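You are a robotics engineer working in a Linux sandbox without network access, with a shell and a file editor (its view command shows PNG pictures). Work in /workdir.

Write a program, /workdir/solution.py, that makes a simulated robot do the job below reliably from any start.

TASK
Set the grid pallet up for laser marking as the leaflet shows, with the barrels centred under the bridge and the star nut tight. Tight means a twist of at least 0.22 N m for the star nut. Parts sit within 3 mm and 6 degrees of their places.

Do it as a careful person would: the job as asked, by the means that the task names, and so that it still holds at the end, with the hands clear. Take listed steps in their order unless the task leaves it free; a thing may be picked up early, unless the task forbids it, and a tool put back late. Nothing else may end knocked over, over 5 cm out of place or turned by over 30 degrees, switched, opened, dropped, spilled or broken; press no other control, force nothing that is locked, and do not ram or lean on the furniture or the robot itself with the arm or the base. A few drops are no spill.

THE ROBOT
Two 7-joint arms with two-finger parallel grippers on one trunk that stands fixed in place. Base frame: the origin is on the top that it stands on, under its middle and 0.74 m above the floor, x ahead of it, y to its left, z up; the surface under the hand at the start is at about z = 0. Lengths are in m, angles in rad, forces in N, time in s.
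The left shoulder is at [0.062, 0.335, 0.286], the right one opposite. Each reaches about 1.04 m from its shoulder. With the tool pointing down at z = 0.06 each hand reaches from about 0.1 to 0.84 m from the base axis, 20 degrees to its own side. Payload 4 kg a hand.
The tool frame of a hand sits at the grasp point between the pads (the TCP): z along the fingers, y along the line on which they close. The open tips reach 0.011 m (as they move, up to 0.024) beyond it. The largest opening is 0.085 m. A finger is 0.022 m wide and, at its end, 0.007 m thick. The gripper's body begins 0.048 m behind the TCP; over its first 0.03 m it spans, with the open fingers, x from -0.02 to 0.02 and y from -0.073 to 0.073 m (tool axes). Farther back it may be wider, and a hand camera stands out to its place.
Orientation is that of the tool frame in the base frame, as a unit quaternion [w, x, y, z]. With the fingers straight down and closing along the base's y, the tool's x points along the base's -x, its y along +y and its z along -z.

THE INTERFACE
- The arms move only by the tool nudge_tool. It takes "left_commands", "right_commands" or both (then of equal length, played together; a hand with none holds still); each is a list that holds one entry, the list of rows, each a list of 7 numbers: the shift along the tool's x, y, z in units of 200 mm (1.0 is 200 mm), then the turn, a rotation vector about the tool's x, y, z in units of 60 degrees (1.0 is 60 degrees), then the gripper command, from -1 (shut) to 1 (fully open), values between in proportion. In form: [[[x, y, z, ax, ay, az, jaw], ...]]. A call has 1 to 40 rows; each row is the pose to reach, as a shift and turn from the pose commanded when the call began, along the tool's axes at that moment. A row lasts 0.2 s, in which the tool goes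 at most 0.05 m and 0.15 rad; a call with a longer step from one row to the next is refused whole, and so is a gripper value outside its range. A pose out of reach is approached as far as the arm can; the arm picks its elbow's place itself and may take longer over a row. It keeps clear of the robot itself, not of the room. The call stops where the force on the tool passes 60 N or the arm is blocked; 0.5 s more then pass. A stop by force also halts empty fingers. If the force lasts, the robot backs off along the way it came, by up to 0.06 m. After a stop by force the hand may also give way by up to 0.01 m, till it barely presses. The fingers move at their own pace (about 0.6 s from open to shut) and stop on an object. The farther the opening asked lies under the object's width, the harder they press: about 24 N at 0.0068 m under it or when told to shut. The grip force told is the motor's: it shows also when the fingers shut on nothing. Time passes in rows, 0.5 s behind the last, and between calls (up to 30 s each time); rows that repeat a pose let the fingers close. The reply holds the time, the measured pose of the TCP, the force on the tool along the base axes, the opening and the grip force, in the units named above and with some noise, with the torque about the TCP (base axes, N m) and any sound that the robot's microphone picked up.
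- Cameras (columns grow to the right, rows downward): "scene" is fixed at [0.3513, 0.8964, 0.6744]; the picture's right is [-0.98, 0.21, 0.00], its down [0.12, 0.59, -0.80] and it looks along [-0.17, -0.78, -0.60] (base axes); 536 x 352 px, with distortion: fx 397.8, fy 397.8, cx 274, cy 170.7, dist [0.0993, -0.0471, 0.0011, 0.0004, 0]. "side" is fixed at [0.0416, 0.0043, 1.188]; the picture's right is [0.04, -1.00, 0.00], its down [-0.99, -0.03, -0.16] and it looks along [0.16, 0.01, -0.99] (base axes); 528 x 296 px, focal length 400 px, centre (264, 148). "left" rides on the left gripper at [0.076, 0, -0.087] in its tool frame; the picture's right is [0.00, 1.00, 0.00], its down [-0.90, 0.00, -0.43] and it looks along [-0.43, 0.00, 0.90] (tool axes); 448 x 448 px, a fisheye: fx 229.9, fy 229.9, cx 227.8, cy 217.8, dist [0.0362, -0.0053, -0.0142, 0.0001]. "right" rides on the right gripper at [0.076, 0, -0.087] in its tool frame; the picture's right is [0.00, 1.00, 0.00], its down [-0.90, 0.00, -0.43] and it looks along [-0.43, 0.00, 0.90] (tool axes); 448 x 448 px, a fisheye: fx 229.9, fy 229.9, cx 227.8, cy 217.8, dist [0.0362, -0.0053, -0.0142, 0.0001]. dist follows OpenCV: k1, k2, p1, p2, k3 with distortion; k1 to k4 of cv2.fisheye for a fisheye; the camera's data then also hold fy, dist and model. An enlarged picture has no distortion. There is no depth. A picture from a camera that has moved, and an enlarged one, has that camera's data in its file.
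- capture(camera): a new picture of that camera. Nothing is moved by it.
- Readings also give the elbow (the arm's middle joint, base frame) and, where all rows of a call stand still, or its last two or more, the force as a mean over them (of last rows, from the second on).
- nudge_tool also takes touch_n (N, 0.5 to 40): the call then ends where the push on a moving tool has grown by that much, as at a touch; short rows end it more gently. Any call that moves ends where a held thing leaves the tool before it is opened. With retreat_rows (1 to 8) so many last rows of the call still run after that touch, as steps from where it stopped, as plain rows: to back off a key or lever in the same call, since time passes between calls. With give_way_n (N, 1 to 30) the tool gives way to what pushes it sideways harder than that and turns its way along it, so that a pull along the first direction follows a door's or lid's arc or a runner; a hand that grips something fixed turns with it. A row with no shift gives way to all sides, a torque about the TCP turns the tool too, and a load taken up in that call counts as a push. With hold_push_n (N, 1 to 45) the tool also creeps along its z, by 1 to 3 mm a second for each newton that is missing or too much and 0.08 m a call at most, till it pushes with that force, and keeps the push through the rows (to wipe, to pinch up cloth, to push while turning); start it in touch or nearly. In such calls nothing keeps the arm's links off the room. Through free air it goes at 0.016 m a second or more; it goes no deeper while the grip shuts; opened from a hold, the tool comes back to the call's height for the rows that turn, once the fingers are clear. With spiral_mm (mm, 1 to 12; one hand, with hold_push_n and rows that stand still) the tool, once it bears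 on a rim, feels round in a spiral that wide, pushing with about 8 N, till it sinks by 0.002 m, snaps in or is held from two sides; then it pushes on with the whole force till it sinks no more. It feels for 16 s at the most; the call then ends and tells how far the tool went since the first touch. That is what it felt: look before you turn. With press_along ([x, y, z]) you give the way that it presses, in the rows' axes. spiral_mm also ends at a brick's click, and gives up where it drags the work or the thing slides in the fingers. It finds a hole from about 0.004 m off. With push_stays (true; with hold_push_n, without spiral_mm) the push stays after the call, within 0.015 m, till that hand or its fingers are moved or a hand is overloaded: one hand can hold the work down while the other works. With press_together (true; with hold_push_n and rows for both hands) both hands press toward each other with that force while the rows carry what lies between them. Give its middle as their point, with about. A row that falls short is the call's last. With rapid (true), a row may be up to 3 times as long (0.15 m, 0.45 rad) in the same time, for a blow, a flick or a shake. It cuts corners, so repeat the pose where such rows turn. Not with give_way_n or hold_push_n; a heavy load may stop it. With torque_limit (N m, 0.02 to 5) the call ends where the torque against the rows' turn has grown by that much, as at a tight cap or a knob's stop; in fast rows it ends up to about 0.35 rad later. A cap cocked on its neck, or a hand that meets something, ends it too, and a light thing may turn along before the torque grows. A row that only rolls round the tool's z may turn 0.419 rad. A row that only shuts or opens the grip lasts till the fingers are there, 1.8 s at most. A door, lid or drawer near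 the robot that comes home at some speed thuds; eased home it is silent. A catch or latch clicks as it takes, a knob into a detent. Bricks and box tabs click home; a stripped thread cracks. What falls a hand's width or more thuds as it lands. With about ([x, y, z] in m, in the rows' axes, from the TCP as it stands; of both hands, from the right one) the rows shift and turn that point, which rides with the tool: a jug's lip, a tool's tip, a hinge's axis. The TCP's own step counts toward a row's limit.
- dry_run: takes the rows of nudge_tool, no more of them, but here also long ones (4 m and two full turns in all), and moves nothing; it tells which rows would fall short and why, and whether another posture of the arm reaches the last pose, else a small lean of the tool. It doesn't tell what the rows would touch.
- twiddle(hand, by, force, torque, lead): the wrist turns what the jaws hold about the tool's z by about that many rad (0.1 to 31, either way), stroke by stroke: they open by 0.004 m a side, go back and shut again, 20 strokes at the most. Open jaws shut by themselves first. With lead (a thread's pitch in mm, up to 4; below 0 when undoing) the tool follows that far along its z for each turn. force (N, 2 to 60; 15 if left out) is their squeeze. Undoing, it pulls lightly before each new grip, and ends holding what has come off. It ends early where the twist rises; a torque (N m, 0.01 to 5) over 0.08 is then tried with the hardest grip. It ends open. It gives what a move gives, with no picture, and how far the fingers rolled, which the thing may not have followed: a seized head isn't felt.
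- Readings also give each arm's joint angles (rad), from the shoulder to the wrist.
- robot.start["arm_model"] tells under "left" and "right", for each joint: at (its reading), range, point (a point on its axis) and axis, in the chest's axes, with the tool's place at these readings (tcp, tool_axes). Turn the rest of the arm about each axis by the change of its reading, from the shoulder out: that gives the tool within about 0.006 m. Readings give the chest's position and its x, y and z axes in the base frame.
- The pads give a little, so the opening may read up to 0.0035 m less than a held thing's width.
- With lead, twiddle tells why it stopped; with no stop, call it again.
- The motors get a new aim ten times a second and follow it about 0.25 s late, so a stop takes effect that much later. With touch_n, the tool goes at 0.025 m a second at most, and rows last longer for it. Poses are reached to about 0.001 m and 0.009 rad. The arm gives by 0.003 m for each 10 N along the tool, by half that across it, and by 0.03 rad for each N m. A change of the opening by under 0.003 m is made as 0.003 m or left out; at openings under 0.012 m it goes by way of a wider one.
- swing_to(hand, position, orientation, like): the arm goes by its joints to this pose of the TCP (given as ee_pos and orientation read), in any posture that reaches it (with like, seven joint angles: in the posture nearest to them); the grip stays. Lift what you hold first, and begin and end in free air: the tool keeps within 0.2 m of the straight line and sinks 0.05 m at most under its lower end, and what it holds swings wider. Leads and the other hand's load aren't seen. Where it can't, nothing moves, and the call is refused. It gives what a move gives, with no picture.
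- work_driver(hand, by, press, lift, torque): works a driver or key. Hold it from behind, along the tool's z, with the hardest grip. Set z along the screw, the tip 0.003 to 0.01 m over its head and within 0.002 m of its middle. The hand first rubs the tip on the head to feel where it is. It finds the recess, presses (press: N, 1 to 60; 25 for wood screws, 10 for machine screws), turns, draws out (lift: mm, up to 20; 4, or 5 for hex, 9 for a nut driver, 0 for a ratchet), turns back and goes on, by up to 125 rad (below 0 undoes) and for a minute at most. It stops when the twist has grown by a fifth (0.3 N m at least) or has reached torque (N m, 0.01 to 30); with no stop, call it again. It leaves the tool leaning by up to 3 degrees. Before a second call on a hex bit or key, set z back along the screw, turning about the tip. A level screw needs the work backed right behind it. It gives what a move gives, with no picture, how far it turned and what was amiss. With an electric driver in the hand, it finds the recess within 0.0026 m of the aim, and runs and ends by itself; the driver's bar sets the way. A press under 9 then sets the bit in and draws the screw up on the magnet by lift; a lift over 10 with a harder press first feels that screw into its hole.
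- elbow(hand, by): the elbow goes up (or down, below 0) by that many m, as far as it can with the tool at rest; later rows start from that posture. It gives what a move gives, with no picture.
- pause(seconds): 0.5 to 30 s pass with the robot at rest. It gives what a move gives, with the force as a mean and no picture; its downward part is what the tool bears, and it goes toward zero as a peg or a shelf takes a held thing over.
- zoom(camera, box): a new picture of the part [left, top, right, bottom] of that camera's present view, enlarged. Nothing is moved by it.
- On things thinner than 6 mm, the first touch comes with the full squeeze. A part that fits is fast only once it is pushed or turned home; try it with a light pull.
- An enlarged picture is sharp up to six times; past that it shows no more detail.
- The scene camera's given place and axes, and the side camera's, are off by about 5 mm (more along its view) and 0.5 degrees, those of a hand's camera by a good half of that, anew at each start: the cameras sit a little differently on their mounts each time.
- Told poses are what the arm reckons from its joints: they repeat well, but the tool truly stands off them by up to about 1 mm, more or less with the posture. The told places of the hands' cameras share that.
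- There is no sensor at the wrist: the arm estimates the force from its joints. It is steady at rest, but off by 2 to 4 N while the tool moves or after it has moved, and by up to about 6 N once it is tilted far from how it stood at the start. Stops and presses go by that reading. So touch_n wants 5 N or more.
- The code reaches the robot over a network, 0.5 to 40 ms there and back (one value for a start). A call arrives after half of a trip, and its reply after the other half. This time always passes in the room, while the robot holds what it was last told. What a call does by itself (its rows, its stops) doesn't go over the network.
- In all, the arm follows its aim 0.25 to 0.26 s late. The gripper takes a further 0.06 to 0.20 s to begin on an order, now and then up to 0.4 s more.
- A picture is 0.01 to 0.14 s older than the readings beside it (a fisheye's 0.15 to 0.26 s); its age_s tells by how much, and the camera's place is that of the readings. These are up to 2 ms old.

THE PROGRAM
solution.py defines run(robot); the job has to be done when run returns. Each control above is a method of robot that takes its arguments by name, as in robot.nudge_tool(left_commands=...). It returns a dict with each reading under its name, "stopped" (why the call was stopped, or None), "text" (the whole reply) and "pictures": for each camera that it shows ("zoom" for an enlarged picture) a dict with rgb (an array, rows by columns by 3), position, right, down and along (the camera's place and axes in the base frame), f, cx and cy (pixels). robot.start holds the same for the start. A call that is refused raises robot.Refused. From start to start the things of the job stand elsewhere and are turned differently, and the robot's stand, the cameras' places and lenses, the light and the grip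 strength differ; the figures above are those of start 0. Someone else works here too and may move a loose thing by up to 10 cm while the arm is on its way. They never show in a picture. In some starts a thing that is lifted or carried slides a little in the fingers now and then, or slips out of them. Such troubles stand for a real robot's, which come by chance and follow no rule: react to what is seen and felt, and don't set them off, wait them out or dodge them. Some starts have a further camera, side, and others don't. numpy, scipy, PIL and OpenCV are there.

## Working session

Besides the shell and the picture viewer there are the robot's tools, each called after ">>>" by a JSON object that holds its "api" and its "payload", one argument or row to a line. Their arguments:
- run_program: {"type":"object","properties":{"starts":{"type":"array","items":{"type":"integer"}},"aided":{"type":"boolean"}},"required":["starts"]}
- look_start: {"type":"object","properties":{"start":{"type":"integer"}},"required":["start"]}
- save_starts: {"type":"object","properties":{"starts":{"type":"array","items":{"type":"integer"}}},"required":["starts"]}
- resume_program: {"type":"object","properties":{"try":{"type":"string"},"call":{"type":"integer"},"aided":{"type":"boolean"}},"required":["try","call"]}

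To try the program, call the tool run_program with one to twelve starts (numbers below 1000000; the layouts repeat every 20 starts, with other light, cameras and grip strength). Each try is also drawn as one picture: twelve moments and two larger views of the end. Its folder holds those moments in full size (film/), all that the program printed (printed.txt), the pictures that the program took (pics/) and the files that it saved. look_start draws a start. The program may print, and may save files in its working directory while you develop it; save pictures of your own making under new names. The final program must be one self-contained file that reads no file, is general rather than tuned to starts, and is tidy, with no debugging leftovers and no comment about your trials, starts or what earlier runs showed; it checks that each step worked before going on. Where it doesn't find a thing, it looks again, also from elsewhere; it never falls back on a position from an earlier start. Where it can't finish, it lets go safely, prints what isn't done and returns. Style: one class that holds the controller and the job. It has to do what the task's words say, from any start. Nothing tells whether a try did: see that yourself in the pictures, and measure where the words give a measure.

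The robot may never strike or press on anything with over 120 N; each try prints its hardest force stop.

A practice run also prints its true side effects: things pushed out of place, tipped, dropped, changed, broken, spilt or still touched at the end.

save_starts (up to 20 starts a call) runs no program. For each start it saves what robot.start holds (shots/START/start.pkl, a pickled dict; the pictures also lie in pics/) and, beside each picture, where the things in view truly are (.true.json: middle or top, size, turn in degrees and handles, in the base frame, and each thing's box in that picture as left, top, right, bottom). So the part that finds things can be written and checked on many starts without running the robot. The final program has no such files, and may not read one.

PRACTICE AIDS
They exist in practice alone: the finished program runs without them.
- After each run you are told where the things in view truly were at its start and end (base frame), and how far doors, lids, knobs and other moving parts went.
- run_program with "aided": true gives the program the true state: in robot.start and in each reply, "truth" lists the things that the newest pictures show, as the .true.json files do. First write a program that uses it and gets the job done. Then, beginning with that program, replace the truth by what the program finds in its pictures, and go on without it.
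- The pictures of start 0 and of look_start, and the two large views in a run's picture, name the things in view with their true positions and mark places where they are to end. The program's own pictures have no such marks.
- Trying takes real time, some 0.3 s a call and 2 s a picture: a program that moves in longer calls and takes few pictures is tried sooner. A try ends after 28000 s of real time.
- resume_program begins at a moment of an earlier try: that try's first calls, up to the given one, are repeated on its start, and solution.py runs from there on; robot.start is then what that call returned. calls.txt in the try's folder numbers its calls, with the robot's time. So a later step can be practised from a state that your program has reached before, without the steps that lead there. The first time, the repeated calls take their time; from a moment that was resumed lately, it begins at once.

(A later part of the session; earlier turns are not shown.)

```bash
cd /workdir; cat build.sh; wc -l src/*.py; cat src/d_job.py
```

```text
#!/bin/bash
cd /workdir; cat src/a_head.py src/b_parts.py src/c_vision.py src/d_job.py > solution.py
[ "$1" = final ] || cat dbg.py $1 >> solution.py
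python3 -c "import ast;ast.parse(open('solution.py').read())"; wc -l solution.py
  124 src/a_head.py
  154 src/b_parts.py
  344 src/c_vision.py
  897 src/d_job.py
 1519 total

# ----------------------------------------------------------------------------------------- job

CRUISE = 0.16                   # height of the TCP on its way over the bench
OPEN = 0.085
STEEP_LEANS = [0.6, -0.6, 0.79, -0.79, 0.97, -0.97]         # of the hand, for a quarter turn of a part
LEANS = [0.0, 0.12, -0.12, 0.25, -0.25, 0.4, -0.4, 0.7, -0.7, 0.87, -0.87, *STEEP_LEANS]
LOOKOUTS = [(0.0, 0.36), (-0.6, 0.42), (-1.15, 0.3), (1.1, 0.3)]            # outward bearing and radius
LOOK_YAWS = (0.0, 1.2, -1.2)    # how the cameras are turned there in the first and in further rounds
GRID_VIEWS = [(-1.9, 0.22), (-1.2, 0.115), (1.9, 0.115), (1.2, 0.22),       # yaw and height
              (0.6, 0.16), (-0.6, 0.16), (-1.6, 0.16), (1.6, 0.16)]
SHIFTS = [(0, 0), (0, 0.002), (0, 0.006), (0.007, 0.001), (-0.007, 0.001)]  # of a grip: aside and up
KNUCKLES = [(x, 0, -0.045, 0.016) for x in (-0.006, 0.006)]                 # balls between the fingers
HOPELESS = 30.0                 # the cost of a move that is not worth trying
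WIDELY = 0.016                  # how far from its place a part is sought that may have been moved
BENCH = (0.33, 0.55)            # how far from its middle things may lie
TWIST = 0.33                    # N m on the star nut, half as much again as the job asks


def hover(pose):
    """Where the hand stands to look at what it takes or has left at this pose."""
    return shift(z=0.035) @ pose @ shift(z=-0.04)


def lifted(pose, height):
    return shift(z=max(height - pose[2, 3], 0.0)) @ pose


def close_to(a, b, distance, angle):
    step = step_between(a, b)
    return np.linalg.norm(step[:3]) < distance and np.linalg.norm(step[3:]) < angle


def paced(way, pace):
    """Poses along a way, at most `pace` apart, and closer together at both ends."""
    steps = np.array([step_between(a, b) for a, b in zip(way, way[1:])])
    rows = np.r_[0, np.cumsum(np.maximum(np.linalg.norm(steps[:, :3], axis=1) / pace,
                                         np.linalg.norm(steps[:, 3:], axis=1) / 0.125) + 1e-6)]
    count = int(rows[-1]) + 3
    speed = np.minimum(np.minimum(np.arange(count), np.arange(count)[::-1]) + 1, 3)
    places = np.interp(np.cumsum(speed) / speed.sum() * rows[-1], rows, np.arange(len(way)))
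    legs = np.minimum(places.astype(int), len(steps) - 1)
    return [way[leg] @ twist(steps[leg] * (place - leg)) for leg, place in zip(legs, places)]


def lean_of(pose):
    return np.arctan2(-pose[2, 0], -pose[2, 2])


def upright_for(grip, goals):
    """The goals, without repeats, at which a hand that holds a part so has its fingers down."""
    poses = goals @ grip
    usable = np.flatnonzero((poses[:, 2, 2] < -0.55) & (np.abs(poses[:, 2, 1]) < 0.05))
    return goals[usable[np.unique(poses[usable, :3, :3].round(2).reshape(-1, 9), True, axis=0)[1]]]


def shallow(kind, grip, width):
    """How much deeper the finger tips have to go lest they ride up over the thin tag."""
    return max(apply(grip, (0, 0, tip_reach(width)))[2] + 0.002, 0.0) if kind is TAG else 0.0


def middle_of(thing):
    return apply(thing.pose, thing.kind.middle)


def top_of(thing):
    return apply(thing.pose, thing.kind.corners)[:, 2].max()


def around(kind, pose):
    """Points that frame a part at this pose."""
    return apply(pose, (kind.corners - kind.middle) * 1.2 + kind.middle)


class PalletJob:
    """Drives the two arms and sets the pallet up."""

    def __init__(self, robot):
        self.robot = robot
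        self.readings = dict(robot.start)
        model = robot.start["arm_model"]
        axes = [*model["left"]["point"][1::2], model["left"]["tcp"]]
        self.links = np.linalg.norm(np.diff(axes, axis=0), axis=1)
        self.shoulder = {hand: np.add([*model[hand]["point"][0][:2], 0],
                                      robot.start["chest position"]) for hand in HANDS}
        self.opening = {hand: OPEN for hand in HANDS}
        # boxes of the stand and the arms' bases, later also of the leaflet and the wall
        self.tall = [rod((0, 0, 0), (0, 0, 0.05), 0.05), rod((0, 0, 0.09), (-0.16, 0, 0.73), 0.025),
                     (shift(-0.012, 0, 0.085), (0.088, 0.03, 0.01), 0.0)]
        self.tall += [rod(point * (1, 1, 0), point, 0.052) for point in self.shoulder.values()]
        self.sight = {}             # the TCP in the axes of each hand's camera
        self.correction = {hand: np.eye(4) for hand in HANDS}     # of the told camera pose
        self.gain = {hand: np.ones(3) for hand in HANDS}          # white balance
        self.first_views = {hand: self.picture(hand, dict(robot.start["pictures"][hand]))
                            for hand in HANDS}
        self.centre = None          # of the bench
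        self.pallet = {}            # its pose, as each hand finds it
        self.by_tint = None         # its holes, from the bluest ring to the reddest
        self.low = []               # boxes of the pallet, its stud, the rack and the tray
        self.keep_out = [rod(point * (1, 1, 0), point, 0.064)      # where no loose part can lie
                         for point in self.shoulder.values()]
        self.things = []
        self.held = None
        self.doubts = []            # places that were searched closely, with the kind sought
        self.tried = []             # tool poses not to be chosen again, with a distance and an angle
        self.headroom = 0.0         # the height that clears a missing part if it still stands on end
        self.shaken = False         # whether what lies on the pallet needs another look

    # ------------------------------------------------------------------------------------ arms

    def call(self, control, **arguments):
        """Works a control of the arms; gives why it was stopped or refused, or else an empty text."""
        try:
            self.readings.update(getattr(self.robot, control)(**arguments))
        except self.robot.Refused:
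            return "refused"
        return self.readings["stopped"] or ""

    def tool(self, hand):
        pose = shift(*self.readings[hand + "_ee_pos"])
        pose[:3, :3] = Rotation.from_quat(np.roll(self.readings[hand + "_orientation"], -1)).as_matrix()
        return pose

    def wrist(self, pose):
        return pose[:3, 3] - self.links[2] * pose[:3, 2]

    def posture(self, hand, pose):
        """Bearing, lift, bend and the three wrist angles that give this pose with the elbow up."""
        upper, fore, _ = self.links
        reach = self.wrist(pose) - self.shoulder[hand]
        bend = np.arccos(np.clip((reach @ reach - upper ** 2 - fore ** 2) / (2 * upper * fore), -1, 1))
        bearing = np.arctan2(reach[1], reach[0])
        lift = (np.arctan2(np.hypot(*reach[:2]), reach[2])
                - np.arctan2(fore * np.sin(bend), upper + fore * np.cos(bend)))
        rest = turn("y", -lift - bend) @ turn("z", -bearing) @ pose @ turn("z", np.pi)
        return np.array([bearing, lift, bend, np.arctan2(rest[1, 2], rest[0, 2]),
                         np.arccos(rest[2, 2]), np.arctan2(rest[2, 1], -rest[2, 0])])

    def joint_room(self, hand, pose):
        """How far the joint nearest to the end of its range is from it."""
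        _, _, bend, roll, pitch, spin = self.posture(hand, pose)
        return min(2.5 - bend, bend - 0.3, 2.0 - pitch, pitch - 0.15, 2.9 - abs(roll), 2.9 - abs(spin))

    def elbow(self, hand, pose):
        bearing, lift = self.posture(hand, pose)[:2]
        return self.shoulder[hand] + apply(turn("z", bearing) @ turn("y", lift), (0, 0, self.links[0]))

    def arm_rods(self, hand, pose):
        elbow, wrist = self.elbow(hand, pose), self.wrist(pose)
        return [rod(self.shoulder[hand], elbow, 0.055), rod(elbow, wrist, 0.055),
                rod(wrist, pose[:3, 3], 0.1)]

    def on_bench(self, but=None):
        """Boxes of all that lies on the bench."""
        return self.low + [box for thing in self.things if thing is not but and thing is not self.held
                           for box in boxes_of(thing.kind, thing.pose)]

    def obstacles(self, hand, but=None):
        """What this hand must keep clear of while the other one is parked."""
        parked = self.arm_rods(OTHER[hand], self.lookout(OTHER[hand], -1))
        return packed(self.tall + parked + self.on_bench(but))

    def balls(self, hand):
        """Balls in the tool frame that fill the hand and the part in it."""
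        if not self.held:
            return hand_balls(self.opening[hand])
        kind = self.held.kind
        grid = itertools.product(*[np.linspace(-half, half, int(half / 0.008) + 2) for half in kind.half])
        load = apply(np.linalg.inv(self.held.grip), kind.middle + np.array(list(grid)))
        return np.vstack([hand_balls(self.held.width), np.c_[load, np.zeros(len(load))]])

    def gaps(self, hand, poses, balls, obstacles):
        """Room left between each obstacle, the bench last, and the hand and forearm at these poses."""
        centres = []
        for pose in poses:
            centres += [apply(pose, balls[:, :3]),
                        np.linspace(self.wrist(pose), self.elbow(hand, pose), 4)]
        centres = np.vstack(centres)
        radii = np.tile(np.r_[balls[:, 3], np.full(4, 0.05)], len(poses))
        room = box_distance(centres, obstacles) - 1.3 * radii[:, None]
        return np.r_[room.min(axis=0), (centres[:, 2] - 1.5 * radii)[radii > 0.01].min()]

    def lookout(self, hand, index):
        """A pose high over the bench; the last of them is the hand's parking place."""
        bearing, radius = LOOKOUTS[index]
        bearing *= SIDE[hand]
        x, y = self.shoulder[hand][:2] + radius * np.array([np.cos(bearing), np.sin(bearing)])
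        return hand_pose((x, y, 0.3), bearing)

    def swing(self, hand, pose):
        """Goes to a pose by the joints, which brings the elbow up; tells whether there was a way."""
        bearing, lift, bend, roll, pitch, spin = self.posture(hand, pose)
        side = SIDE[hand]
        return not self.call(
            "swing_to", hand=hand, position=pose[:3, 3].tolist(),
            orientation=np.roll(Rotation.from_matrix(pose[:3, :3]).as_quat(), 1).tolist(),
            like=[-side * bearing, lift, 0.0, bend, side * roll, pitch, side * spin])

    def follow(self, hand, poses, **options):
        """Plays poses as rows; tells whether they ran to their end."""
        for first in range(0, len(poses), 40):
            tool, batch = self.tool(hand), poses[first:first + 40]
            rows = [[*(step_between(tool, pose) / np.repeat([0.2, np.pi / 3], 3)).tolist(),
                     2 * self.opening[hand] / OPEN - 1] for pose in batch]
            stopped = self.call("nudge_tool", **{hand + "_commands": [rows]}, **options)
            if stopped or not close_to(self.tool(hand), batch[-1], 0.006, 0.05):
                return False
        return True

    def slide(self, hand, goal, pace=0.02, **options):
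        """Goes straight to a pose, by `pace` a row."""
        start = self.tool(hand)
        step = step_between(start, goal)
        count = int(max(np.linalg.norm(step[:3]) / pace, np.linalg.norm(step[3:]) / 0.1)) + 1
        return self.follow(hand, start @ twist(np.linspace(0, step, count + 1)[1:]), **options)

    def settle(self, hand, goal, within=0.0003):
        """Goes to a pose nearby and works off what the sticking joints miss it by."""
        self.slide(hand, goal, 0.01)
        for tries in range(12):
            tool = self.tool(hand)
            miss = step_between(tool, goal)
            if max(apart(tool, goal), 0.06 * np.linalg.norm(miss[3:])) < within * (1 + tries / 12):
                break
            self.follow(hand, [tool @ twist(0.6 * miss)])

    def lower(self, hand, height, pace, force):
        """Goes straight down to a height, or until it meets this force; gives the way left."""
        tool = self.tool(hand)
        self.slide(hand, shift(z=height - tool[2, 3]) @ tool, pace, touch_n=force)
        return self.tool(hand)[2, 3] - height

    def set_jaws(self, hand, width):
        self.opening[hand] = min(width, OPEN)
        self.follow(hand, [self.tool(hand)] * 2)

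    def arc(self, hand, start, goal, inward):
        """Poses round the shoulder from one pose to another, bowed inward."""
        def polar(pose):
            x, y, _ = self.wrist(pose) - self.shoulder[hand]
            bearing = np.arctan2(y, x)
            return bearing, np.hypot(x, y), heading(turn("z", -bearing) @ pose), lean_of(pose)

        ends, poses = np.array([polar(start), polar(goal)]), []
        for share in np.linspace(0, 1, 25)[1:-1]:
            bearing, radius, yaw, lean = ends[0] + share * (ends[1] - ends[0])
            radius = max(radius - min(2 * np.sin(np.pi * share), 1.0) * inward, min(radius, 0.27))
            wrist = self.shoulder[hand] + (radius * np.cos(bearing), radius * np.sin(bearing), 0)
            pose = hand_pose(wrist, bearing + yaw, lean) @ shift(z=self.links[2])
            poses.append(shift(z=-pose[2, 3]) @ pose)
        return [start, *poses, goal]

    def raised(self, hand, way, least):
        """The way at such heights that the hand and its load pass over all that lies on the bench."""
        balls, heights = self.balls(hand), []
        bench = packed(self.on_bench() + [(shift(z=-1), (2, 2, 1.02), 0.0)])
        for pose in way:
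            pose = lifted(pose, least)
            while (box_distance(apply(pose, balls[:, :3]), bench).min(axis=1) - balls[:, 3]).min() < 0.018:
                pose = shift(z=0.005) @ pose
            heights.append(pose[2, 3])
        along = np.r_[0, np.cumsum([apart(a, b) for a, b in zip(way, way[1:])])]
        slopes = np.array(heights) - 0.6 * np.maximum(np.abs(along - along[:, None]) - 0.03, 0)
        return [lifted(pose, height) for pose, height in zip(way, slopes.max(axis=1))]

    def route(self, hand, goal, floors):
        """The way to a pose, no lower than one of these heights, that leaves room enough."""
        start, obstacles, best = self.tool(hand), self.obstacles(hand), (-np.inf, [])
        for least, inward in itertools.product(floors, (0, 0.06, 0.14, -0.08)):
            if best[0] > 0.01 or close_to(lifted(start, 1), lifted(goal, 1), 0.015, 0.2):
                break
            way = self.raised(hand, self.arc(hand, start, goal, inward), least)
            room = min(self.gaps(hand, way[1:-1], self.balls(hand), obstacles).min(),
                       0.02 + min(self.joint_room(hand, pose) for pose in way) / 5)
            best = max(best, (room - 0.01 * least, way), key=lambda option: option[0])
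        return [start, *best[1], goal]

    def travel(self, hand, goal):
< truncated lines 289-627 >
...      return [spot @ turn("z", yaw) @ rest for yaw in np.arange(16) * np.pi / 8]

    def next_move(self, thing, step):
        """The plan that takes a part to its place, or else to the mat, nearer to upright if it can."""
        kind, options = thing.kind, []
        obstacles = {hand: self.obstacles(hand, but=thing) for hand in HANDS}
        nearer = {hand: self.free_spots(hand, thing, kind.rests[max(thing.turns - 1, 0)]) for hand in HANDS}
        if thing.flat and not thing.turns:
            plan = self.plan(thing, {hand: [self.pallet[hand] @ step.place] for hand in HANDS},
                             obstacles, kind.jaws[:1], LEANS[:1] if kind is NUT else LEANS)
            plan.step = step
            options.append((plan.cost - 4 * step.tries, plan))
        if not options or options[0][0] > 2:
            plan = self.plan(thing, nearer, obstacles, kind.jaws)
            options.append((plan.cost, plan))
        if thing.turns and options[0][0] > 8:       # it may first go where the turn comes easier
            spots = np.vstack([self.free_spots(hand, thing, thing.rest)[::2] for hand in HANDS])
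            onward = np.array([self.plan(loose_part(kind, spot), nearer, obstacles, kind.jaws,
                                         STEEP_LEANS).cost for spot in spots])
            easy = dict.fromkeys(HANDS, spots[onward < onward.min() + 1])
            plan = self.plan(thing, easy, obstacles, kind.jaws)
            options.append((plan.cost + onward.min() + 2, plan))
        options = [option for option in options if option[1].cost < HOPELESS]
        return min(options, key=lambda option: option[0], default=(0, None))[1]

    # -------------------------------------------------------------------------------- handling

    def holds(self, thing):
        """Whether the opening of the hand that took a part still tells of it."""
        least, most = thing.openings
        return least < self.readings[thing.hand + "_width"] < most

    def take(self, thing, step):
        """Goes to a part, measures it and grips it; gives the plan for it, or None."""
        kind, measured = thing.kind, None
        sure, thing.sure = thing.sure, False
        for _ in range(5):
            plan = self.next_move(thing, step)
            if plan is None:
                self.lose(thing)
                return None
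            hand, above = plan.hand, hover(plan.pick)
            if measured == hand and close_to(self.tool(hand), above, 0.02, 0.4):
                break
            self.opening[hand] = min(plan.width + 0.03, OPEN)
            if not self.travel(hand, above):
                self.tried.append((plan.pick, 0.04, 0.45))
                return None
            measured = hand
            if not self.measure(thing, [self.look(hand, around(kind, thing.pose))]) and not sure:
                self.lose(thing)
                return None
        self.opening[hand] = plan.opening
        self.tried += [(plan.pick @ turn("z", yaw), 0.004, 0.2) for yaw in (0, np.pi)]
        rise = np.clip(top_of(thing) - plan.pick[2, 3] + 0.034, 0.012, 0.06)
        self.settle(hand, shift(z=rise) @ plan.pick, 0.0006)
        deeper = min(shallow(kind, plan.grip, plan.width), 0.004)
        if self.lower(hand, plan.pick[2, 3] - deeper, 0.003, 8) < 0.003 + deeper:
            self.set_jaws(hand, 0.0)
            thing.hand, thing.width = hand, plan.width
            thing.grip = plan.grip @ np.linalg.inv(plan.pick) @ self.tool(hand)
            thing.openings = plan.width - 0.005, plan.width + 0.003
            if not thing.flat:      # the pads may have caught it by its edges
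                thing.openings = 0.68 * plan.width, plan.width + 0.009
            if self.holds(thing):
                self.held = thing
                self.measure_grip(hand, lifted=False)
                return plan
            self.set_jaws(hand, plan.opening)
        self.slide(hand, shift(z=0.04) @ self.tool(hand))
        self.lose(thing)
        return None

    def measure_grip(self, hand, lifted=True):
        """Sees how the held part sits in the fingers; once lifted, it may have slid and tilted."""
        tool, thing = self.tool(hand), self.held
        expected = tool @ np.linalg.inv(thing.grip)
        corners = around(thing.kind, expected)
        picture = self.look(hand, np.vstack([corners, corners - (0, 0, 0.008 * lifted)]))
        pads = shift(*apply(tool, (0, 0, tip_reach(thing.width) - 0.006))) @ turn("z", heading(tool))
        span, trust = (0.003, 0.002, 0, 0, 0, 0), (0.003, 0.002, 0.0001, 0.002, 0.002, 0.005)
        if lifted:
            span, trust = (0.004, 0.001, 0.008, 0, 0.15, 0), (0.0005, 0.001, 0.003, 0.002, 0.015, 0.005)
        pose, share = fit([picture], thing.kind, expected, pads, span, trust)
        if share > 0.3:
            thing.grip = np.linalg.inv(pose) @ tool

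    def measure_goal(self, hand, goal):
        """Where a goal on the pallet is, by the holes that the camera sees round the held part."""
        pallet = self.pallet[hand]
        near = HOLES[np.hypot(*(apply(pallet, HOLES) - goal[:3, 3])[:, :2].T) < 0.07]
        picture = self.look(hand, apply(pallet, near))
        picture.blinds += boxes_of(self.held.kind, self.tool(hand) @ np.linalg.inv(self.held.grip))
        picture.blinds += [box for thing in self.things if thing.placed
                           for box in boxes_of(thing.kind, thing.pose)]
        seen, share = fit([picture], PALLET, pallet, shift(*goal[:3, 3]), (0.002, 0.002, 0, 0, 0, 0),
                          (0.002, 0.002, 0.001, 0.003, 0.003, 0.01))
        return seen @ np.linalg.inv(pallet) @ goal if share > 0.3 else goal

    def set_down(self, hand, goal, step=None):
        """Carries the held part over a goal and lowers it by touch; tells whether it got there."""
        thing, rims = self.held, step.rims if step else []
        doubt = 0.0 if thing.flat else 0.012         # how much lower an edge of it may hang
        entry = doubt + max(rims, default=0.005)
        slack = doubt + (0.01 if thing.kind is NUT else min(rims, default=0.016) / 2)
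        self.slide(hand, shift(z=0.02) @ self.tool(hand), 0.008)
        above = shift(z=entry + 0.02) @ goal @ thing.grip
        if not (self.holds(thing) and self.travel(hand, above)):
            if self.holds(thing):
                self.tried.append((goal @ thing.grip, 0.04, 0.45))
            return False
        for _ in range(3):
            if not self.holds(thing):
                break
            self.measure_grip(hand)
            seen = self.measure_goal(hand, goal) if step else goal
            seat = seen @ thing.grip
            self.settle(hand, shift(z=entry + 0.006) @ seat, 0.0003 if step else 0.001)
            if not self.holds(thing):
                break
            over = self.lower(hand, seat[2, 3] - 0.008, 0.002, 6) - 0.008
            if over > slack and all(abs(over - rim) > 0.005 for rim in rims):
                over = self.lower(hand, seat[2, 3] - 0.008, 0.002, 14) - 0.008
            elif over > slack:
                tool = self.tool(hand)
                self.follow(hand, [tool] * 2, hold_push_n=10, spiral_mm=3,
                            press_along=(-tool[2, :3]).tolist())
                over = self.lower(hand, seat[2, 3] - 0.008, 0.002, 6) - 0.008
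            if over < slack:
                vars(thing).update(vars(loose_part(thing.kind, seen)))
                return self.holds(thing)
            self.slide(hand, shift(z=entry + 0.02 - over) @ self.tool(hand), 0.005)
        return False

    def let_go(self, hand):
        """Opens the fingers as far as there is room and backs off to look."""
        tool, thing = self.tool(hand), self.held
        width = max(thing.width, self.readings[hand + "_width"] - 0.001)
        opening = self.cost(hand, tool, width, (0.012, 0.006), self.obstacles(hand))[1]
        self.set_jaws(hand, opening or width + 0.006)
        self.held = None
        self.slide(hand, shift(z=0.035) @ tool, 0.01)
        self.opening[hand] = min(thing.width + 0.03, OPEN)
        self.slide(hand, hover(tool))

    def lay_aside(self, hand):
        """Sets the held part down on the mat, as low as the fingers allow; tells whether it got there."""
        thing, obstacles = self.held, self.obstacles(hand)
        spots = variants(thing.kind, self.free_spots(hand, thing, thing.rest))
        for height in (0.0, 0.004, 0.008, 0.014):
            _, goal = self.best_release(hand, thing.grip, thing.width, shift(z=height) @ spots, obstacles)
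            if goal is not None:
                return self.set_down(hand, goal)
        return False

    def recover(self, hand, goal):
        """Looks for the part that has left the fingers: at its goal if that is near, else all round."""
        thing, tool = self.held, self.tool(hand)
        self.held, self.shaken = None, True
        self.slide(hand, lifted(tool, CRUISE))
        self.opening[hand] = OPEN
        vars(thing).update(vars(loose_part(thing.kind, goal)))
        point = middle_of(thing)
        if (thing.kind is NUT or apart(tool, goal @ thing.grip) > 0.04 or not self.examine(thing)
                or np.linalg.norm(middle_of(thing) - point) > 0.002):
            self.lose(thing, tool[:3, 3])

    def tighten(self, hand):
        """Screws the held nut down until its twist rises to the torque asked, and lets go of it."""
        nut = self.held
        tight = any("torque" in self.call("twiddle", hand=hand, by=31, torque=TWIST, lead=1.25)
                    for _ in range(5))
        turned = self.tool(hand) @ np.linalg.inv(nut.grip)
        nut.pose = shift(*nut.pose[:3, 3]) @ turn("z", heading(turned))
        self.let_go(hand)
        pictures = self.look_about(middle_of(nut), CRUISE + 0.02, around(NUT, nut.pose))
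        seen, share = refit(pictures, NUT, nut.pose, 0.003, 0.007)
        if not tight or share < 0.3 or seen[2, 3] - nut.pose[2, 3] > 0.003:
            raise RuntimeError("the star nut could not be screwed down tight")

    # ------------------------------------------------------------------------------- the steps

    def steps(self):
        """The leaflet's steps. rims are the heights over its place at which a part may catch."""
        blue, red = self.by_tint[:2], self.by_tint[-2:]
        vee, nest = (shift(*pair.mean(axis=0)) @ turn("z", np.arctan2(*(pair[1] - pair[0])[1::-1]))
                     for pair in (red, blue))
        stud = apply(self.pallet["left"], red.mean(axis=0))
        self.low.append(rod(stud, (*stud[:2], STUD_TOP - 0.004), 0.004))
        steps = [(PIN, shift(*hole) @ shift(z=-SOCKET), [SOCKET]) for hole in (*red, *blue)]
        steps += [(VEE, vee, [STUD_TOP - TOP, 0.018]), (NEST, nest, [0.018]),
                  (TAG, nest @ shift(z=0.022), [0.005, 0.002])]
        steps += [(BARREL, vee @ shift(x, 0, 0.033) @ turn("z", np.pi / 2), []) for x in (0.03, -0.03)]
        steps += [(BRIDGE, vee @ shift(z=0.033), [STUD_TOP - TOP - 0.042]),
                  (NUT, vee @ shift(z=0.052), [STUD_TOP - TOP - 0.052])]
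        return [SimpleNamespace(kind=kind, place=place, rims=rims, thing=None, tries=0, rounds=0)
                for kind, place, rims in steps]

    def sits(self, thing, step):
        """Whether a part lies well within what the job allows of its place."""
        miss = step_between(self.pallet["left"] @ step.place @ shift(*thing.kind.middle),
                            thing.pose @ shift(*thing.kind.middle))
        askew = abs(np.sin(heading(thing.pose) - heading(self.pallet["left"] @ step.place)))
        return (not thing.turns and np.hypot(*miss[:2]) < 0.0023 and abs(miss[2]) < 0.004
                and np.hypot(*thing.pose[2, :2]) < 0.05 and (askew < 0.07 or thing.kind.period < np.pi))

    def work_on(self, step):
        """Brings a step one move nearer to being done."""
        kind = step.kind
        loose = [thing for thing in self.things if thing.kind is kind and not thing.placed]
        if not loose:
            self.seek(kind, self.look_round(LOOK_YAWS[step.rounds % len(LOOK_YAWS)]), self.centre, BENCH)
            step.rounds += 1
            return
        thing = loose[0]
        if kind is not NUT and self.sits(thing, step):
            step.thing, thing.placed = thing, True
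            return
        plan = self.take(thing, step)
        if plan is None:
            return
        hand, there = plan.hand, self.set_down(plan.hand, plan.goal, plan.step)
        if there and plan.step and kind is NUT:
            self.tighten(hand)
            step.thing = thing
        elif there or self.holds(thing) and self.lay_aside(hand):
            self.let_go(hand)
            if not (self.measure(thing, [self.look(hand, around(kind, thing.pose))], 0.004)
                    or self.examine(thing)):
                self.lose(thing)
        elif self.holds(thing):
            raise RuntimeError(f"the {kind.name} cannot be set down")
        else:
            self.recover(hand, plan.goal)

    def review(self, steps):
        """Looks again at the parts that merely lie in their places, and reopens the steps of strays."""
        steps = [step for step in steps if step.thing and step.kind in (TAG, BARREL, BRIDGE)]
        self.shaken = False
        if not steps:
            return
        points = np.vstack([around(step.kind, step.thing.pose) for step in steps])
        pictures = self.look_about((points.min(axis=0) + points.max(axis=0)) / 2, CRUISE, points)
        for step in steps:
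            thing = step.thing
            if not (self.measure(thing, pictures, WIDELY) and self.sits(thing, step)):
                if not (self.examine(thing) and self.sits(thing, step)):
                    step.thing, thing.placed = None, False
                    self.lose(thing)

    def run(self):
        steps = []
        try:
            self.find_bench()
            steps = self.steps()
            while not all(step.thing for step in steps):
                step = next(step for step in steps if not step.thing)
                step.tries += 1
                if step.tries > 14:
                    raise RuntimeError(f"the {step.kind.name} could not be put in its place")
                self.work_on(step)
                if self.shaken or step is steps[-3] and step.thing:
                    self.review(steps)
        except (RuntimeError, ValueError, self.robot.Refused) as trouble:
            missing = [step.kind.name for step in steps if not step.thing]
            print(f"Not done: {trouble}. Still to be set up: {', '.join(missing) or 'everything'}.")
        self.withdraw()

    def withdraw(self):
        """Lets go of what is still held and takes the hands clear."""
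        if self.held:
            hand = self.held.hand
            if self.holds(self.held) and not self.lay_aside(hand):
                self.lower(hand, 0.0, 0.005, 6)
            self.let_go(hand)
        for hand in HANDS:
            self.park(hand)


def run(robot):
    PalletJob(robot).run()
```

```bash
cd /workdir; sed -n 285,630p src/d_job.py
```

```text
        if apart(self.tool(other), self.lookout(other, -1)) > 0.02 and self.pallet:
            self.park(other)
        pace = 0.024 if self.held else 0.036
        lowest = [0.04, CRUISE] if self.held else [max(CRUISE, self.headroom)]
        for attempt, floors in enumerate((lowest + [0.24, 0.32], [0.24, 0.32], [0.3])):
            if attempt:
                self.slide(hand, lifted(self.tool(hand) @ shift(z=-0.03), 0.2))
                if self.follow(hand, paced(self.route(hand, home, floors), pace)):
                    self.swing(hand, home)
            if attempt == 2 and not self.swing(hand, lifted(goal, 0.3)):
                break
            if self.follow(hand, paced(self.route(hand, goal, floors), pace)):
                if attempt or np.abs(self.readings[hand + "_joint angles"][:3]).max() < 2.7:
                    return True
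            if self.held and not self.holds(self.held):
                break
        return False

    def park(self, hand):
        self.travel(hand, self.lookout(hand, -1))

    # --------------------------------------------------------------------------------- looking

    def picture(self, hand, data, aim=None):
        """A picture with its camera's true pose and colours, and with what blocks its view."""
        if "tool" not in data:
            data["tool"], data["width"] = self.tool(hand), self.readings[hand + "_width"]
        pose, tcp = np.eye(4), data["tool"][:3, 3]
        pose[:3, :3] = np.c_[data["right"], data["down"], data["along"]]
        sight = self.sight.setdefault(hand, (tcp - data["position"]) @ pose[:3, :3])
        pose[:3, 3] = tcp - pose[:3, :3] @ sight
        rgb = np.float32(data["rgb"] * self.gain[hand])
        distance = pose[2, 3] if aim is None else np.linalg.norm(aim - pose[:3, 3])
        return SimpleNamespace(
            hand=hand, data=data, rgb=rgb, maps=colour_maps(rgb, distance / data["f"]), f=data["f"],
            cx=data["cx"], cy=data["cy"], fisheye=data["dist"] if data.get("model") == "fisheye" else None,
            pose=pose @ self.correction[hand],
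            blinds=finger_boxes(data["tool"], data["width"]) + self.tall)

    def look(self, hand, points=None):
        """A picture of the hand's camera, enlarged round the points if there are any."""
        self.call("pause", seconds=0.5)
        if points is None:
            return self.picture(hand, dict(self.robot.capture(camera=hand)["pictures"][hand]))
        view = self.first_views[hand]
        pixels = project(view, apply(view.data["tool"] @ np.linalg.inv(self.tool(hand)), points))
        size = np.array(view.rgb.shape[1::-1]) - 1
        low, high = np.clip(pixels.min(axis=0), 0, size), np.clip(pixels.max(axis=0), 0, size)
        half = np.clip(max(high - low) / 2 + 8, 38, 150)
        middle = np.clip((low + high) / 2, half, size - half)
        box = [int(value) for value in (*(middle - half), *(middle + half))]
        data = dict(self.robot.zoom(camera=hand, box=box)["pictures"]["zoom"])
        return self.picture(hand, data, points.mean(axis=0))

    def screened(self, pictures, point, but=None):
        """The pictures, with the known things near a point added to what blocks their view."""
        boxes = self.on_bench(but)
        near = box_distance(np.array([point]), packed(boxes))[0] < 0.12
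        boxes = [(shift(z=-0.0015) @ pose, *size) for pose, *size in itertools.compress(boxes, near)]
        return [SimpleNamespace(**{**vars(picture), "blinds": picture.blinds + boxes})
                for picture in pictures]

    def look_round(self, yaw):
        """Pictures of the whole bench, with the cameras turned by a yaw but for the parking places."""
        pictures = []
        for hand in HANDS:
            self.opening[hand] = OPEN
            for index in range(len(LOOKOUTS)):
                turned = turn("z", SIDE[hand] * yaw if index < len(LOOKOUTS) - 1 else 0)
                self.travel(hand, self.lookout(hand, index) @ turned)
                pictures.append(self.look(hand))
        return pictures

    def look_about(self, point, height, points=None):
        """Pictures of one place from three sides, taken from as near to it as a hand gets."""
        options, height = [], max(height, self.headroom)
        for hand in HANDS:
            x, y = point[:2] - self.shoulder[hand][:2]
            bearing, obstacles = np.arctan2(y, x), self.obstacles(hand)
            for radius in np.arange(0.3, 0.75, 0.02):
                above = apply(turn("z", bearing), (radius, 0, height)) + self.shoulder[hand] * (1, 1, 0)
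                poses = [hand_pose(above, bearing + yaw) @ shift(0.03) for yaw in (-1.9, 0.0, 1.9)]
                room = min(self.gaps(hand, poses, hand_balls(OPEN), obstacles).min() - 0.005,
                           min(self.joint_room(hand, pose) for pose in poses))
                options.append((abs(radius - np.hypot(x, y)) + 0.05 * radius + 100 * max(-room, 0),
                                hand, poses))
        _, hand, poses = min(options, key=lambda option: option[0])
        self.opening[hand] = OPEN
        if self.posture(hand, self.tool(hand))[5] * self.posture(hand, poses[0])[5] < 0:
            poses.reverse()
        pictures = []
        for pose in poses:
            self.travel(hand, pose)
            pictures.append(self.look(hand, points))
        return pictures

    def find_bench(self):
        """Finds the pallet, the leaflet and the parts, and calibrates the cameras."""
        for hand in HANDS:
            self.swing(hand, self.lookout(hand, 0))
        pictures = []
        for yaw in LOOK_YAWS:
            pictures += self.look_round(yaw)
            places = search(pictures, PALLET, PALLET.rests, (0.35, 0.0), (0.3, 0.5), 0.003)
            if places:
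                break
        else:
            raise RuntimeError("the pallet was not found")
        pallet = places[0][1]
        x, y = pallet[:2, 3]
        self.centre = x - 0.04, y
        for picture in pictures:
            picture.blinds += boxes_of(PALLET, pallet)
        self.tall.append((shift(x + 0.375, y, 0.5), (0.02, 1.0, 0.5), 0.0))      # the wall
        for _, leaflet in search(pictures, LEAFLET, [np.eye(4)], (x + 0.2, y), (0.15, 0.5), 0.003)[:1]:
            self.tall.append((leaflet @ turn("y", 0.5) @ shift(z=0.15), (0, 0.21, 0.15), 0.003))
            self.keep_out.append((leaflet @ shift(0.105), (0.1, 0.232, 0.08), 0.0))
        self.low += boxes_of(PALLET, pallet)
        for hand in HANDS[::-1]:
            self.calibrate(hand, pallet)
        self.low = boxes_of(PALLET, self.pallet["left"])
        pictures = [self.picture(picture.hand, picture.data) for picture in pictures]
        for kind in (RACK, TRAY):
            for _, pose in search(pictures, kind, kind.rests, self.centre, BENCH, 0.003):
                if self.vacant(kind, pose):
                    self.low += boxes_of(kind, pose)
                    self.keep_out += boxes_of(kind, shift(z=0.003) @ pose)
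                    break
        for kind, count in KIT:
            places = search(pictures, kind, [shift(z=kind.stand) @ kind.rests[0]], self.centre, BENCH)
            places.sort(key=lambda place: -place[0] - 0.4 * mat_round(pictures, kind, place[1]))
            for _, pose in places:
                if count and self.vacant(kind, pose):
                    self.things.append(loose_part(kind, pose))
                    count -= 1

    def calibrate(self, hand, pallet):
        """Looks at the hole grid from several sides for the camera's true pose and the pallet's."""
        bearing = np.arctan2(*(pallet[:3, 3] - self.shoulder[hand])[1::-1])
        views = []
        for yaw, height in GRID_VIEWS:
            self.travel(hand, hand_pose((*pallet[:2, 3], height), bearing + yaw) @ shift(-0.04))
            picture = self.look(hand, apply(pallet, HOLES * (1.1, 1.1, 1)))
            seen, share = fit([picture], PALLET, pallet, pallet, (0.014, 0.014, 0, 0, 0, 0.06),
                              (0.02, 0.02, 0.02, 0.03, 0.03, 0.1))
            if share > 0.35:
                views.append((picture, seen))
            if len(views) == 4:
                break
        if len(views) < 2:
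            raise RuntimeError("the pallet's holes could not be made out")

        def misses(guess):
            grid = apply(shift(*guess[6:8]) @ turn("z", guess[8]), HOLES)
            result = [guess[:3] / 0.004, guess[3:6] / 0.006]
            for picture, seen in views:
                camera = picture.pose @ twist(guess[:6])
                rays = apply(np.linalg.inv(picture.pose) @ seen, HOLES) @ camera[:3, :3].T
                met = camera[:3, 3] + rays * (TOP - camera[2, 3]) / rays[:, 2:]
                result.append((met - grid)[:, :2].ravel() / MM)
            return np.concatenate(result)

        best = least_squares(misses, np.r_[np.zeros(6), pallet[:2, 3], heading(pallet)], x_scale=MM).x
        self.correction[hand] = twist(best[:6])
        self.pallet[hand] = shift(*best[6:8]) @ turn("z", best[8])
        face = np.median([colour_at(picture, apply(seen, HOLES + (0.015, 0.015, 0)))
                          for picture, seen in views], axis=(0, 1))
        self.gain[hand] = face.mean() / face
        rings = np.stack([circle(9, 20, *at) for at in GRID])
        tints = []
        for picture, seen in views:
            red, _, blue = np.moveaxis(colour_at(picture, apply(seen, rings)).mean(axis=1), -1, 0)
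            tints.append(np.log(red / blue))
        self.by_tint = HOLES[np.argsort(np.median(tints, axis=0))]

    def vacant(self, kind, pose):
        """Whether a thing could rest here, beside or upon all that is known."""
        middle, bottom = apply(pose, kind.middle), bottom_of(kind, pose)
        free = box_distance(middle[None], packed(self.keep_out + self.tall + self.on_bench())).min()
        borne = box_distance(np.array([(*middle[:2], bottom)]), packed(self.on_bench())).min()
        return free > min(kind.half) / 2 - 0.002 and (borne < 0.012 or bottom < kind.stand + 0.005)

    def identify(self, kind, point, guesses, again=True):
        """Looks closely at a place; gives the share of a part's edges seen there, and its pose."""
        size = np.linalg.norm(kind.half) + 0.01
        pictures = self.screened(self.look_about(point, 0.125, point + circle(size / MM, 0)), point)
        solid = packed([(shift(z=-0.001) @ pose, *sizes) for pose, *sizes in self.on_bench()])
        options = [locate(pictures, kind, point, solid)]
        options += [refit(pictures, kind, guess, 0.012) for guess in guesses]
        for hole in apply(self.pallet[pictures[0].hand], HOLES) if kind is PIN else []:
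            if np.hypot(*(hole - point)[:2]) < 0.012:
                options.append(fit(pictures, PIN, shift(*hole) @ shift(z=-SOCKET), shift(*hole),
                                   np.zeros(6), np.repeat([0.0005, 0.01], 3)))
        plain = np.inf if kind in (PIN, BARREL) else 0.6       # no other thing passes for it so well
        share, pose = max(((share * (share > plain or self.vacant(kind, pose)), pose)
                           for pose, share in options),
                          key=lambda option: option[0] + 0.04 * (option[1][2, 2] > 0.9))   # few turn over
        middle = apply(pose, kind.middle)
        if again and share > 0.28 and np.hypot(*(middle - point)[:2]) > 0.02:
            return self.identify(kind, middle, [pose], False)
        return share, pose

    def seek(self, kind, pictures, centre, reach, hint=None):
        """Looks closely at the likeliest places of a missing part in these pictures, and lists it."""
        def near(a, b):
            return np.hypot(*(a - b)[:2]) < 0.02

        rests = [shift(z=height) @ rest for rest in kind.rests for height in {0, kind.stand, 0.02, 0.04}
                 if apply(rest, kind.middle)[2] < 0.025]
        found = [(score + 0.15 * mat_round(pictures, kind, pose) ** 4, apply(pose, kind.middle), pose)
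                 for score, pose in search(pictures, kind, rests, centre, reach) if self.vacant(kind, pose)]
        places = []
        for score, point, _ in sorted(found + [(0.6, hint, None)], key=lambda place: -place[0]):
            if point is not None and not any(near(point, other) for _, other in places):
                doubts = sum(sought is kind and near(point, other) for sought, other in self.doubts)
                places.append((score - 0.15 * doubts, point))
        best = 0.36, None
        for _, point in sorted(places, key=lambda place: -place[0])[:5]:
            self.doubts.append((kind, point))
            guesses = [pose for _, middle, pose in found if near(point, middle)][:6]
            best = max(best, self.identify(kind, point, guesses), key=lambda option: option[0])
            if best[0] > 0.45:
                break
        if best[1] is not None:
            self.things.insert(0, loose_part(kind, best[1]))
            self.things[0].sure, self.headroom = best[0] > 0.45, 0.0

    def lose(self, thing, point=None):
        """Strikes a part from the list and looks for it where it was thought to be and round a point."""
        self.things = [other for other in self.things if other is not thing]
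        self.headroom = top_of(thing) + 0.05 if thing.turns else 0.0
        point = middle_of(thing) if point is None else point
        self.seek(thing.kind, self.look_about(point, CRUISE), point[:2], (0.18, 0.18), middle_of(thing))

    def measure(self, thing, pictures, span=0.008):
        """Tells whether the pictures show a part about where it was thought to lie, and corrects that."""
        pose, share = refit(self.screened(pictures, middle_of(thing), thing), thing.kind, thing.pose, span)
        if share > 0.4:
            thing.pose = pose
        return share > 0.4

    def examine(self, thing):
        """Measures a part from three sides."""
        points = around(thing.kind, thing.pose)
        return self.measure(thing, self.look_about(middle_of(thing), CRUISE, points), WIDELY)

    # -------------------------------------------------------------------------------- planning

    def cost(self, hand, pose, width, openings, obstacles):
        """How awkward it is to take or leave a part at this pose, and the best opening for it."""
        way = [pose, shift(z=0.012) @ pose, shift(z=0.035) @ pose, hover(pose),
               lifted(pose, CRUISE), lifted(hover(pose), CRUISE)]
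        room = min(self.joint_room(hand, pose) for pose in way[:1] + way[3:])
        if room < 0 or pose[2, 3] + tip_reach(width) * pose[2, 2] - 0.011 * abs(pose[2, 0]) < 0.0005:
            return np.inf, None
        best, shut = (np.inf, None), self.gaps(hand, way[:1], hand_balls(width), obstacles)
        for rank, extra in enumerate(openings):
            opening = min(width + extra, OPEN)
            gaps = np.minimum(self.gaps(hand, way, hand_balls(opening), obstacles), shut)
            crowding = (np.clip(1 - gaps / 0.01, 0, 1) ** 2).sum() + 3000 * max(-gaps.min(), 0)
            best = min(best, (crowding + 0.4 * rank, opening))
            if crowding < 0.4 or shut.min() < -0.005:
                break
        repeats = sum(apart(pose, other) < distance and close_to(pose, other, distance, angle)
                      for other, distance, angle in self.tried)
        return best[0] + max(1 - room / 0.4, 0) ** 2 + 4 * repeats, best[1]

    def grips(self, thing, jaws, leans):
        """Ways to hold a part: (cost for being lopsided, tool pose, that pose on the part, width)."""
        kind, up = thing.kind, thing.pose[2, :3]
        shifts = [(aside, higher) for aside, higher in SHIFTS if higher < 0.003 or not kind.rounding]
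        for rank, way in enumerate(jaws):
            spots = [spot for spot in way.spots if thing.turns or spot[2] == way.spots[0][2]]
            for axis in way.axes[np.abs(way.axes @ up) < (0.1 if thing.flat else 0.72)]:
                pose = levelled(kind, thing.pose, up - (axis @ up) * axis)
                from_part, (x, y, _) = np.linalg.inv(pose), pose[:3, :3] @ axis
                for spot, lean, (aside, higher) in itertools.product(spots, leans, shifts):
                    point = apply(pose, spot) + aside * np.array([-y, x, 0])
                    point[2] = (max(point[2] - 0.006, 0.0008) + higher
                                + 0.006 * np.cos(lean) + 0.011 * abs(np.sin(lean)))
                    tool = hand_pose(point, np.arctan2(x, -y), lean)
                    tool = tool @ shift(z=0.006 - tip_reach(way.width))
                    grip = from_part @ tool
                    cost = (3 * abs(lean) + 40 * abs(spot[0]) + 150 * higher + 300 * abs(aside)
                            + (6 + 1000 * higher) * abs(axis @ up) + 0.5 * rank
                            + (500 * shallow(kind, grip, way.width)) ** 2)
                    yield cost, tool, grip, way.width

    def best_release(self, hand, grip, width, goals, obstacles):
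        """The cheapest of these poses to bring a part to that is held so: (cost, pose)."""
        best = np.inf, None
        for goal in upright_for(grip, goals):
            pose = goal @ grip
            cost = 0.1 * abs(self.posture(hand, pose)[5]) + abs(lean_of(pose))
            if cost < best[0]:
                cost += self.cost(hand, pose, width, (0.012, 0.006), obstacles)[0]
                best = min(best, (cost, goal), key=lambda option: option[0])
        return best

    def plan(self, thing, goals, obstacles, jaws, leans=LEANS):
        """The cheapest way to move a part to one of the goals; goals and obstacles are for each hand."""
        goals = {hand: variants(thing.kind, goals[hand]) for hand in HANDS}
        body = packed(boxes_of(thing.kind, np.eye(4)))
        best, limit = SimpleNamespace(cost=HOPELESS), HOPELESS
        for lopsided, pose, grip, width in sorted(self.grips(thing, jaws, leans), key=lambda grip: grip[0]):
            if lopsided > limit:
                break
            palm = np.array(KNUCKLES + [ball for ball in hand_balls(width) if ball[3] > 0.015])
            if (not len(upright_for(grip, goals["left"]))
                    or (box_distance(apply(grip, palm[:, :3]), body).min(axis=1) < palm[:, 3]).any()):
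                continue
            for hand in HANDS:
                cost, opening = self.cost(hand, pose, width, (0.02, 0.012, 0.006), obstacles[hand])
                away = step_between(self.tool(hand), hover(pose))
                cost += lopsided + 0.5 * min(np.linalg.norm(away[:3]), 0.6) + 0.1 * np.linalg.norm(away[3:])
                if cost < best.cost:
                    leaving, goal = self.best_release(hand, grip, width, goals[hand], obstacles[hand])
                    if cost + leaving < best.cost:
                        best = SimpleNamespace(cost=cost + leaving, hand=hand, pick=pose, grip=grip,
                                               width=width, opening=opening, goal=goal, step=None)
                        limit = (lopsided + best.cost) / 2
        return best

    def free_spots(self, hand, thing, rest):
        """Poses for a part to rest so on the bare mat, where it is easy to get at, turned all round."""
        points = np.array([(x, self.centre[1] + y, 0.015)
                           for x in np.arange(0.12, 0.53, 0.02) for y in np.arange(-0.46, 0.47, 0.02)])
        room = box_distance(points, self.obstacles(hand, but=thing)).min(axis=1) - max(thing.kind.half)
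        reach = np.abs(np.hypot(*(points - self.shoulder[hand])[:, :2].T) - 0.44)
        merit = (np.minimum(room, 0.06) - np.maximum(reach - 0.14, 0)
                 - 0.05 * np.hypot(*(points - middle_of(thing))[:, :2].T))
        spot = shift(*points[merit.argmax(), :2])
        return [spot @ turn("z", yaw) @ rest for yaw in np.arange(16) * np.pi / 8]

    def next_move(self, thing, step):
        """The plan that takes a part to its place, or else to the mat, nearer to upright if it can."""
        kind, options = thing.kind, []
        obstacles = {hand: self.obstacles(hand, but=thing) for hand in HANDS}
        nearer = {hand: self.free_spots(hand, thing, kind.rests[max(thing.turns - 1, 0)]) for hand in HANDS}
        if thing.flat and not thing.turns:
            plan = self.plan(thing, {hand: [self.pallet[hand] @ step.place] for hand in HANDS},
                             obstacles, kind.jaws[:1], LEANS[:1] if kind is NUT else LEANS)
            plan.step = step
            options.append((plan.cost - 4 * step.tries, plan))
        if not options or options[0][0] > 2:
            plan = self.plan(thing, nearer, obstacles, kind.jaws)
```

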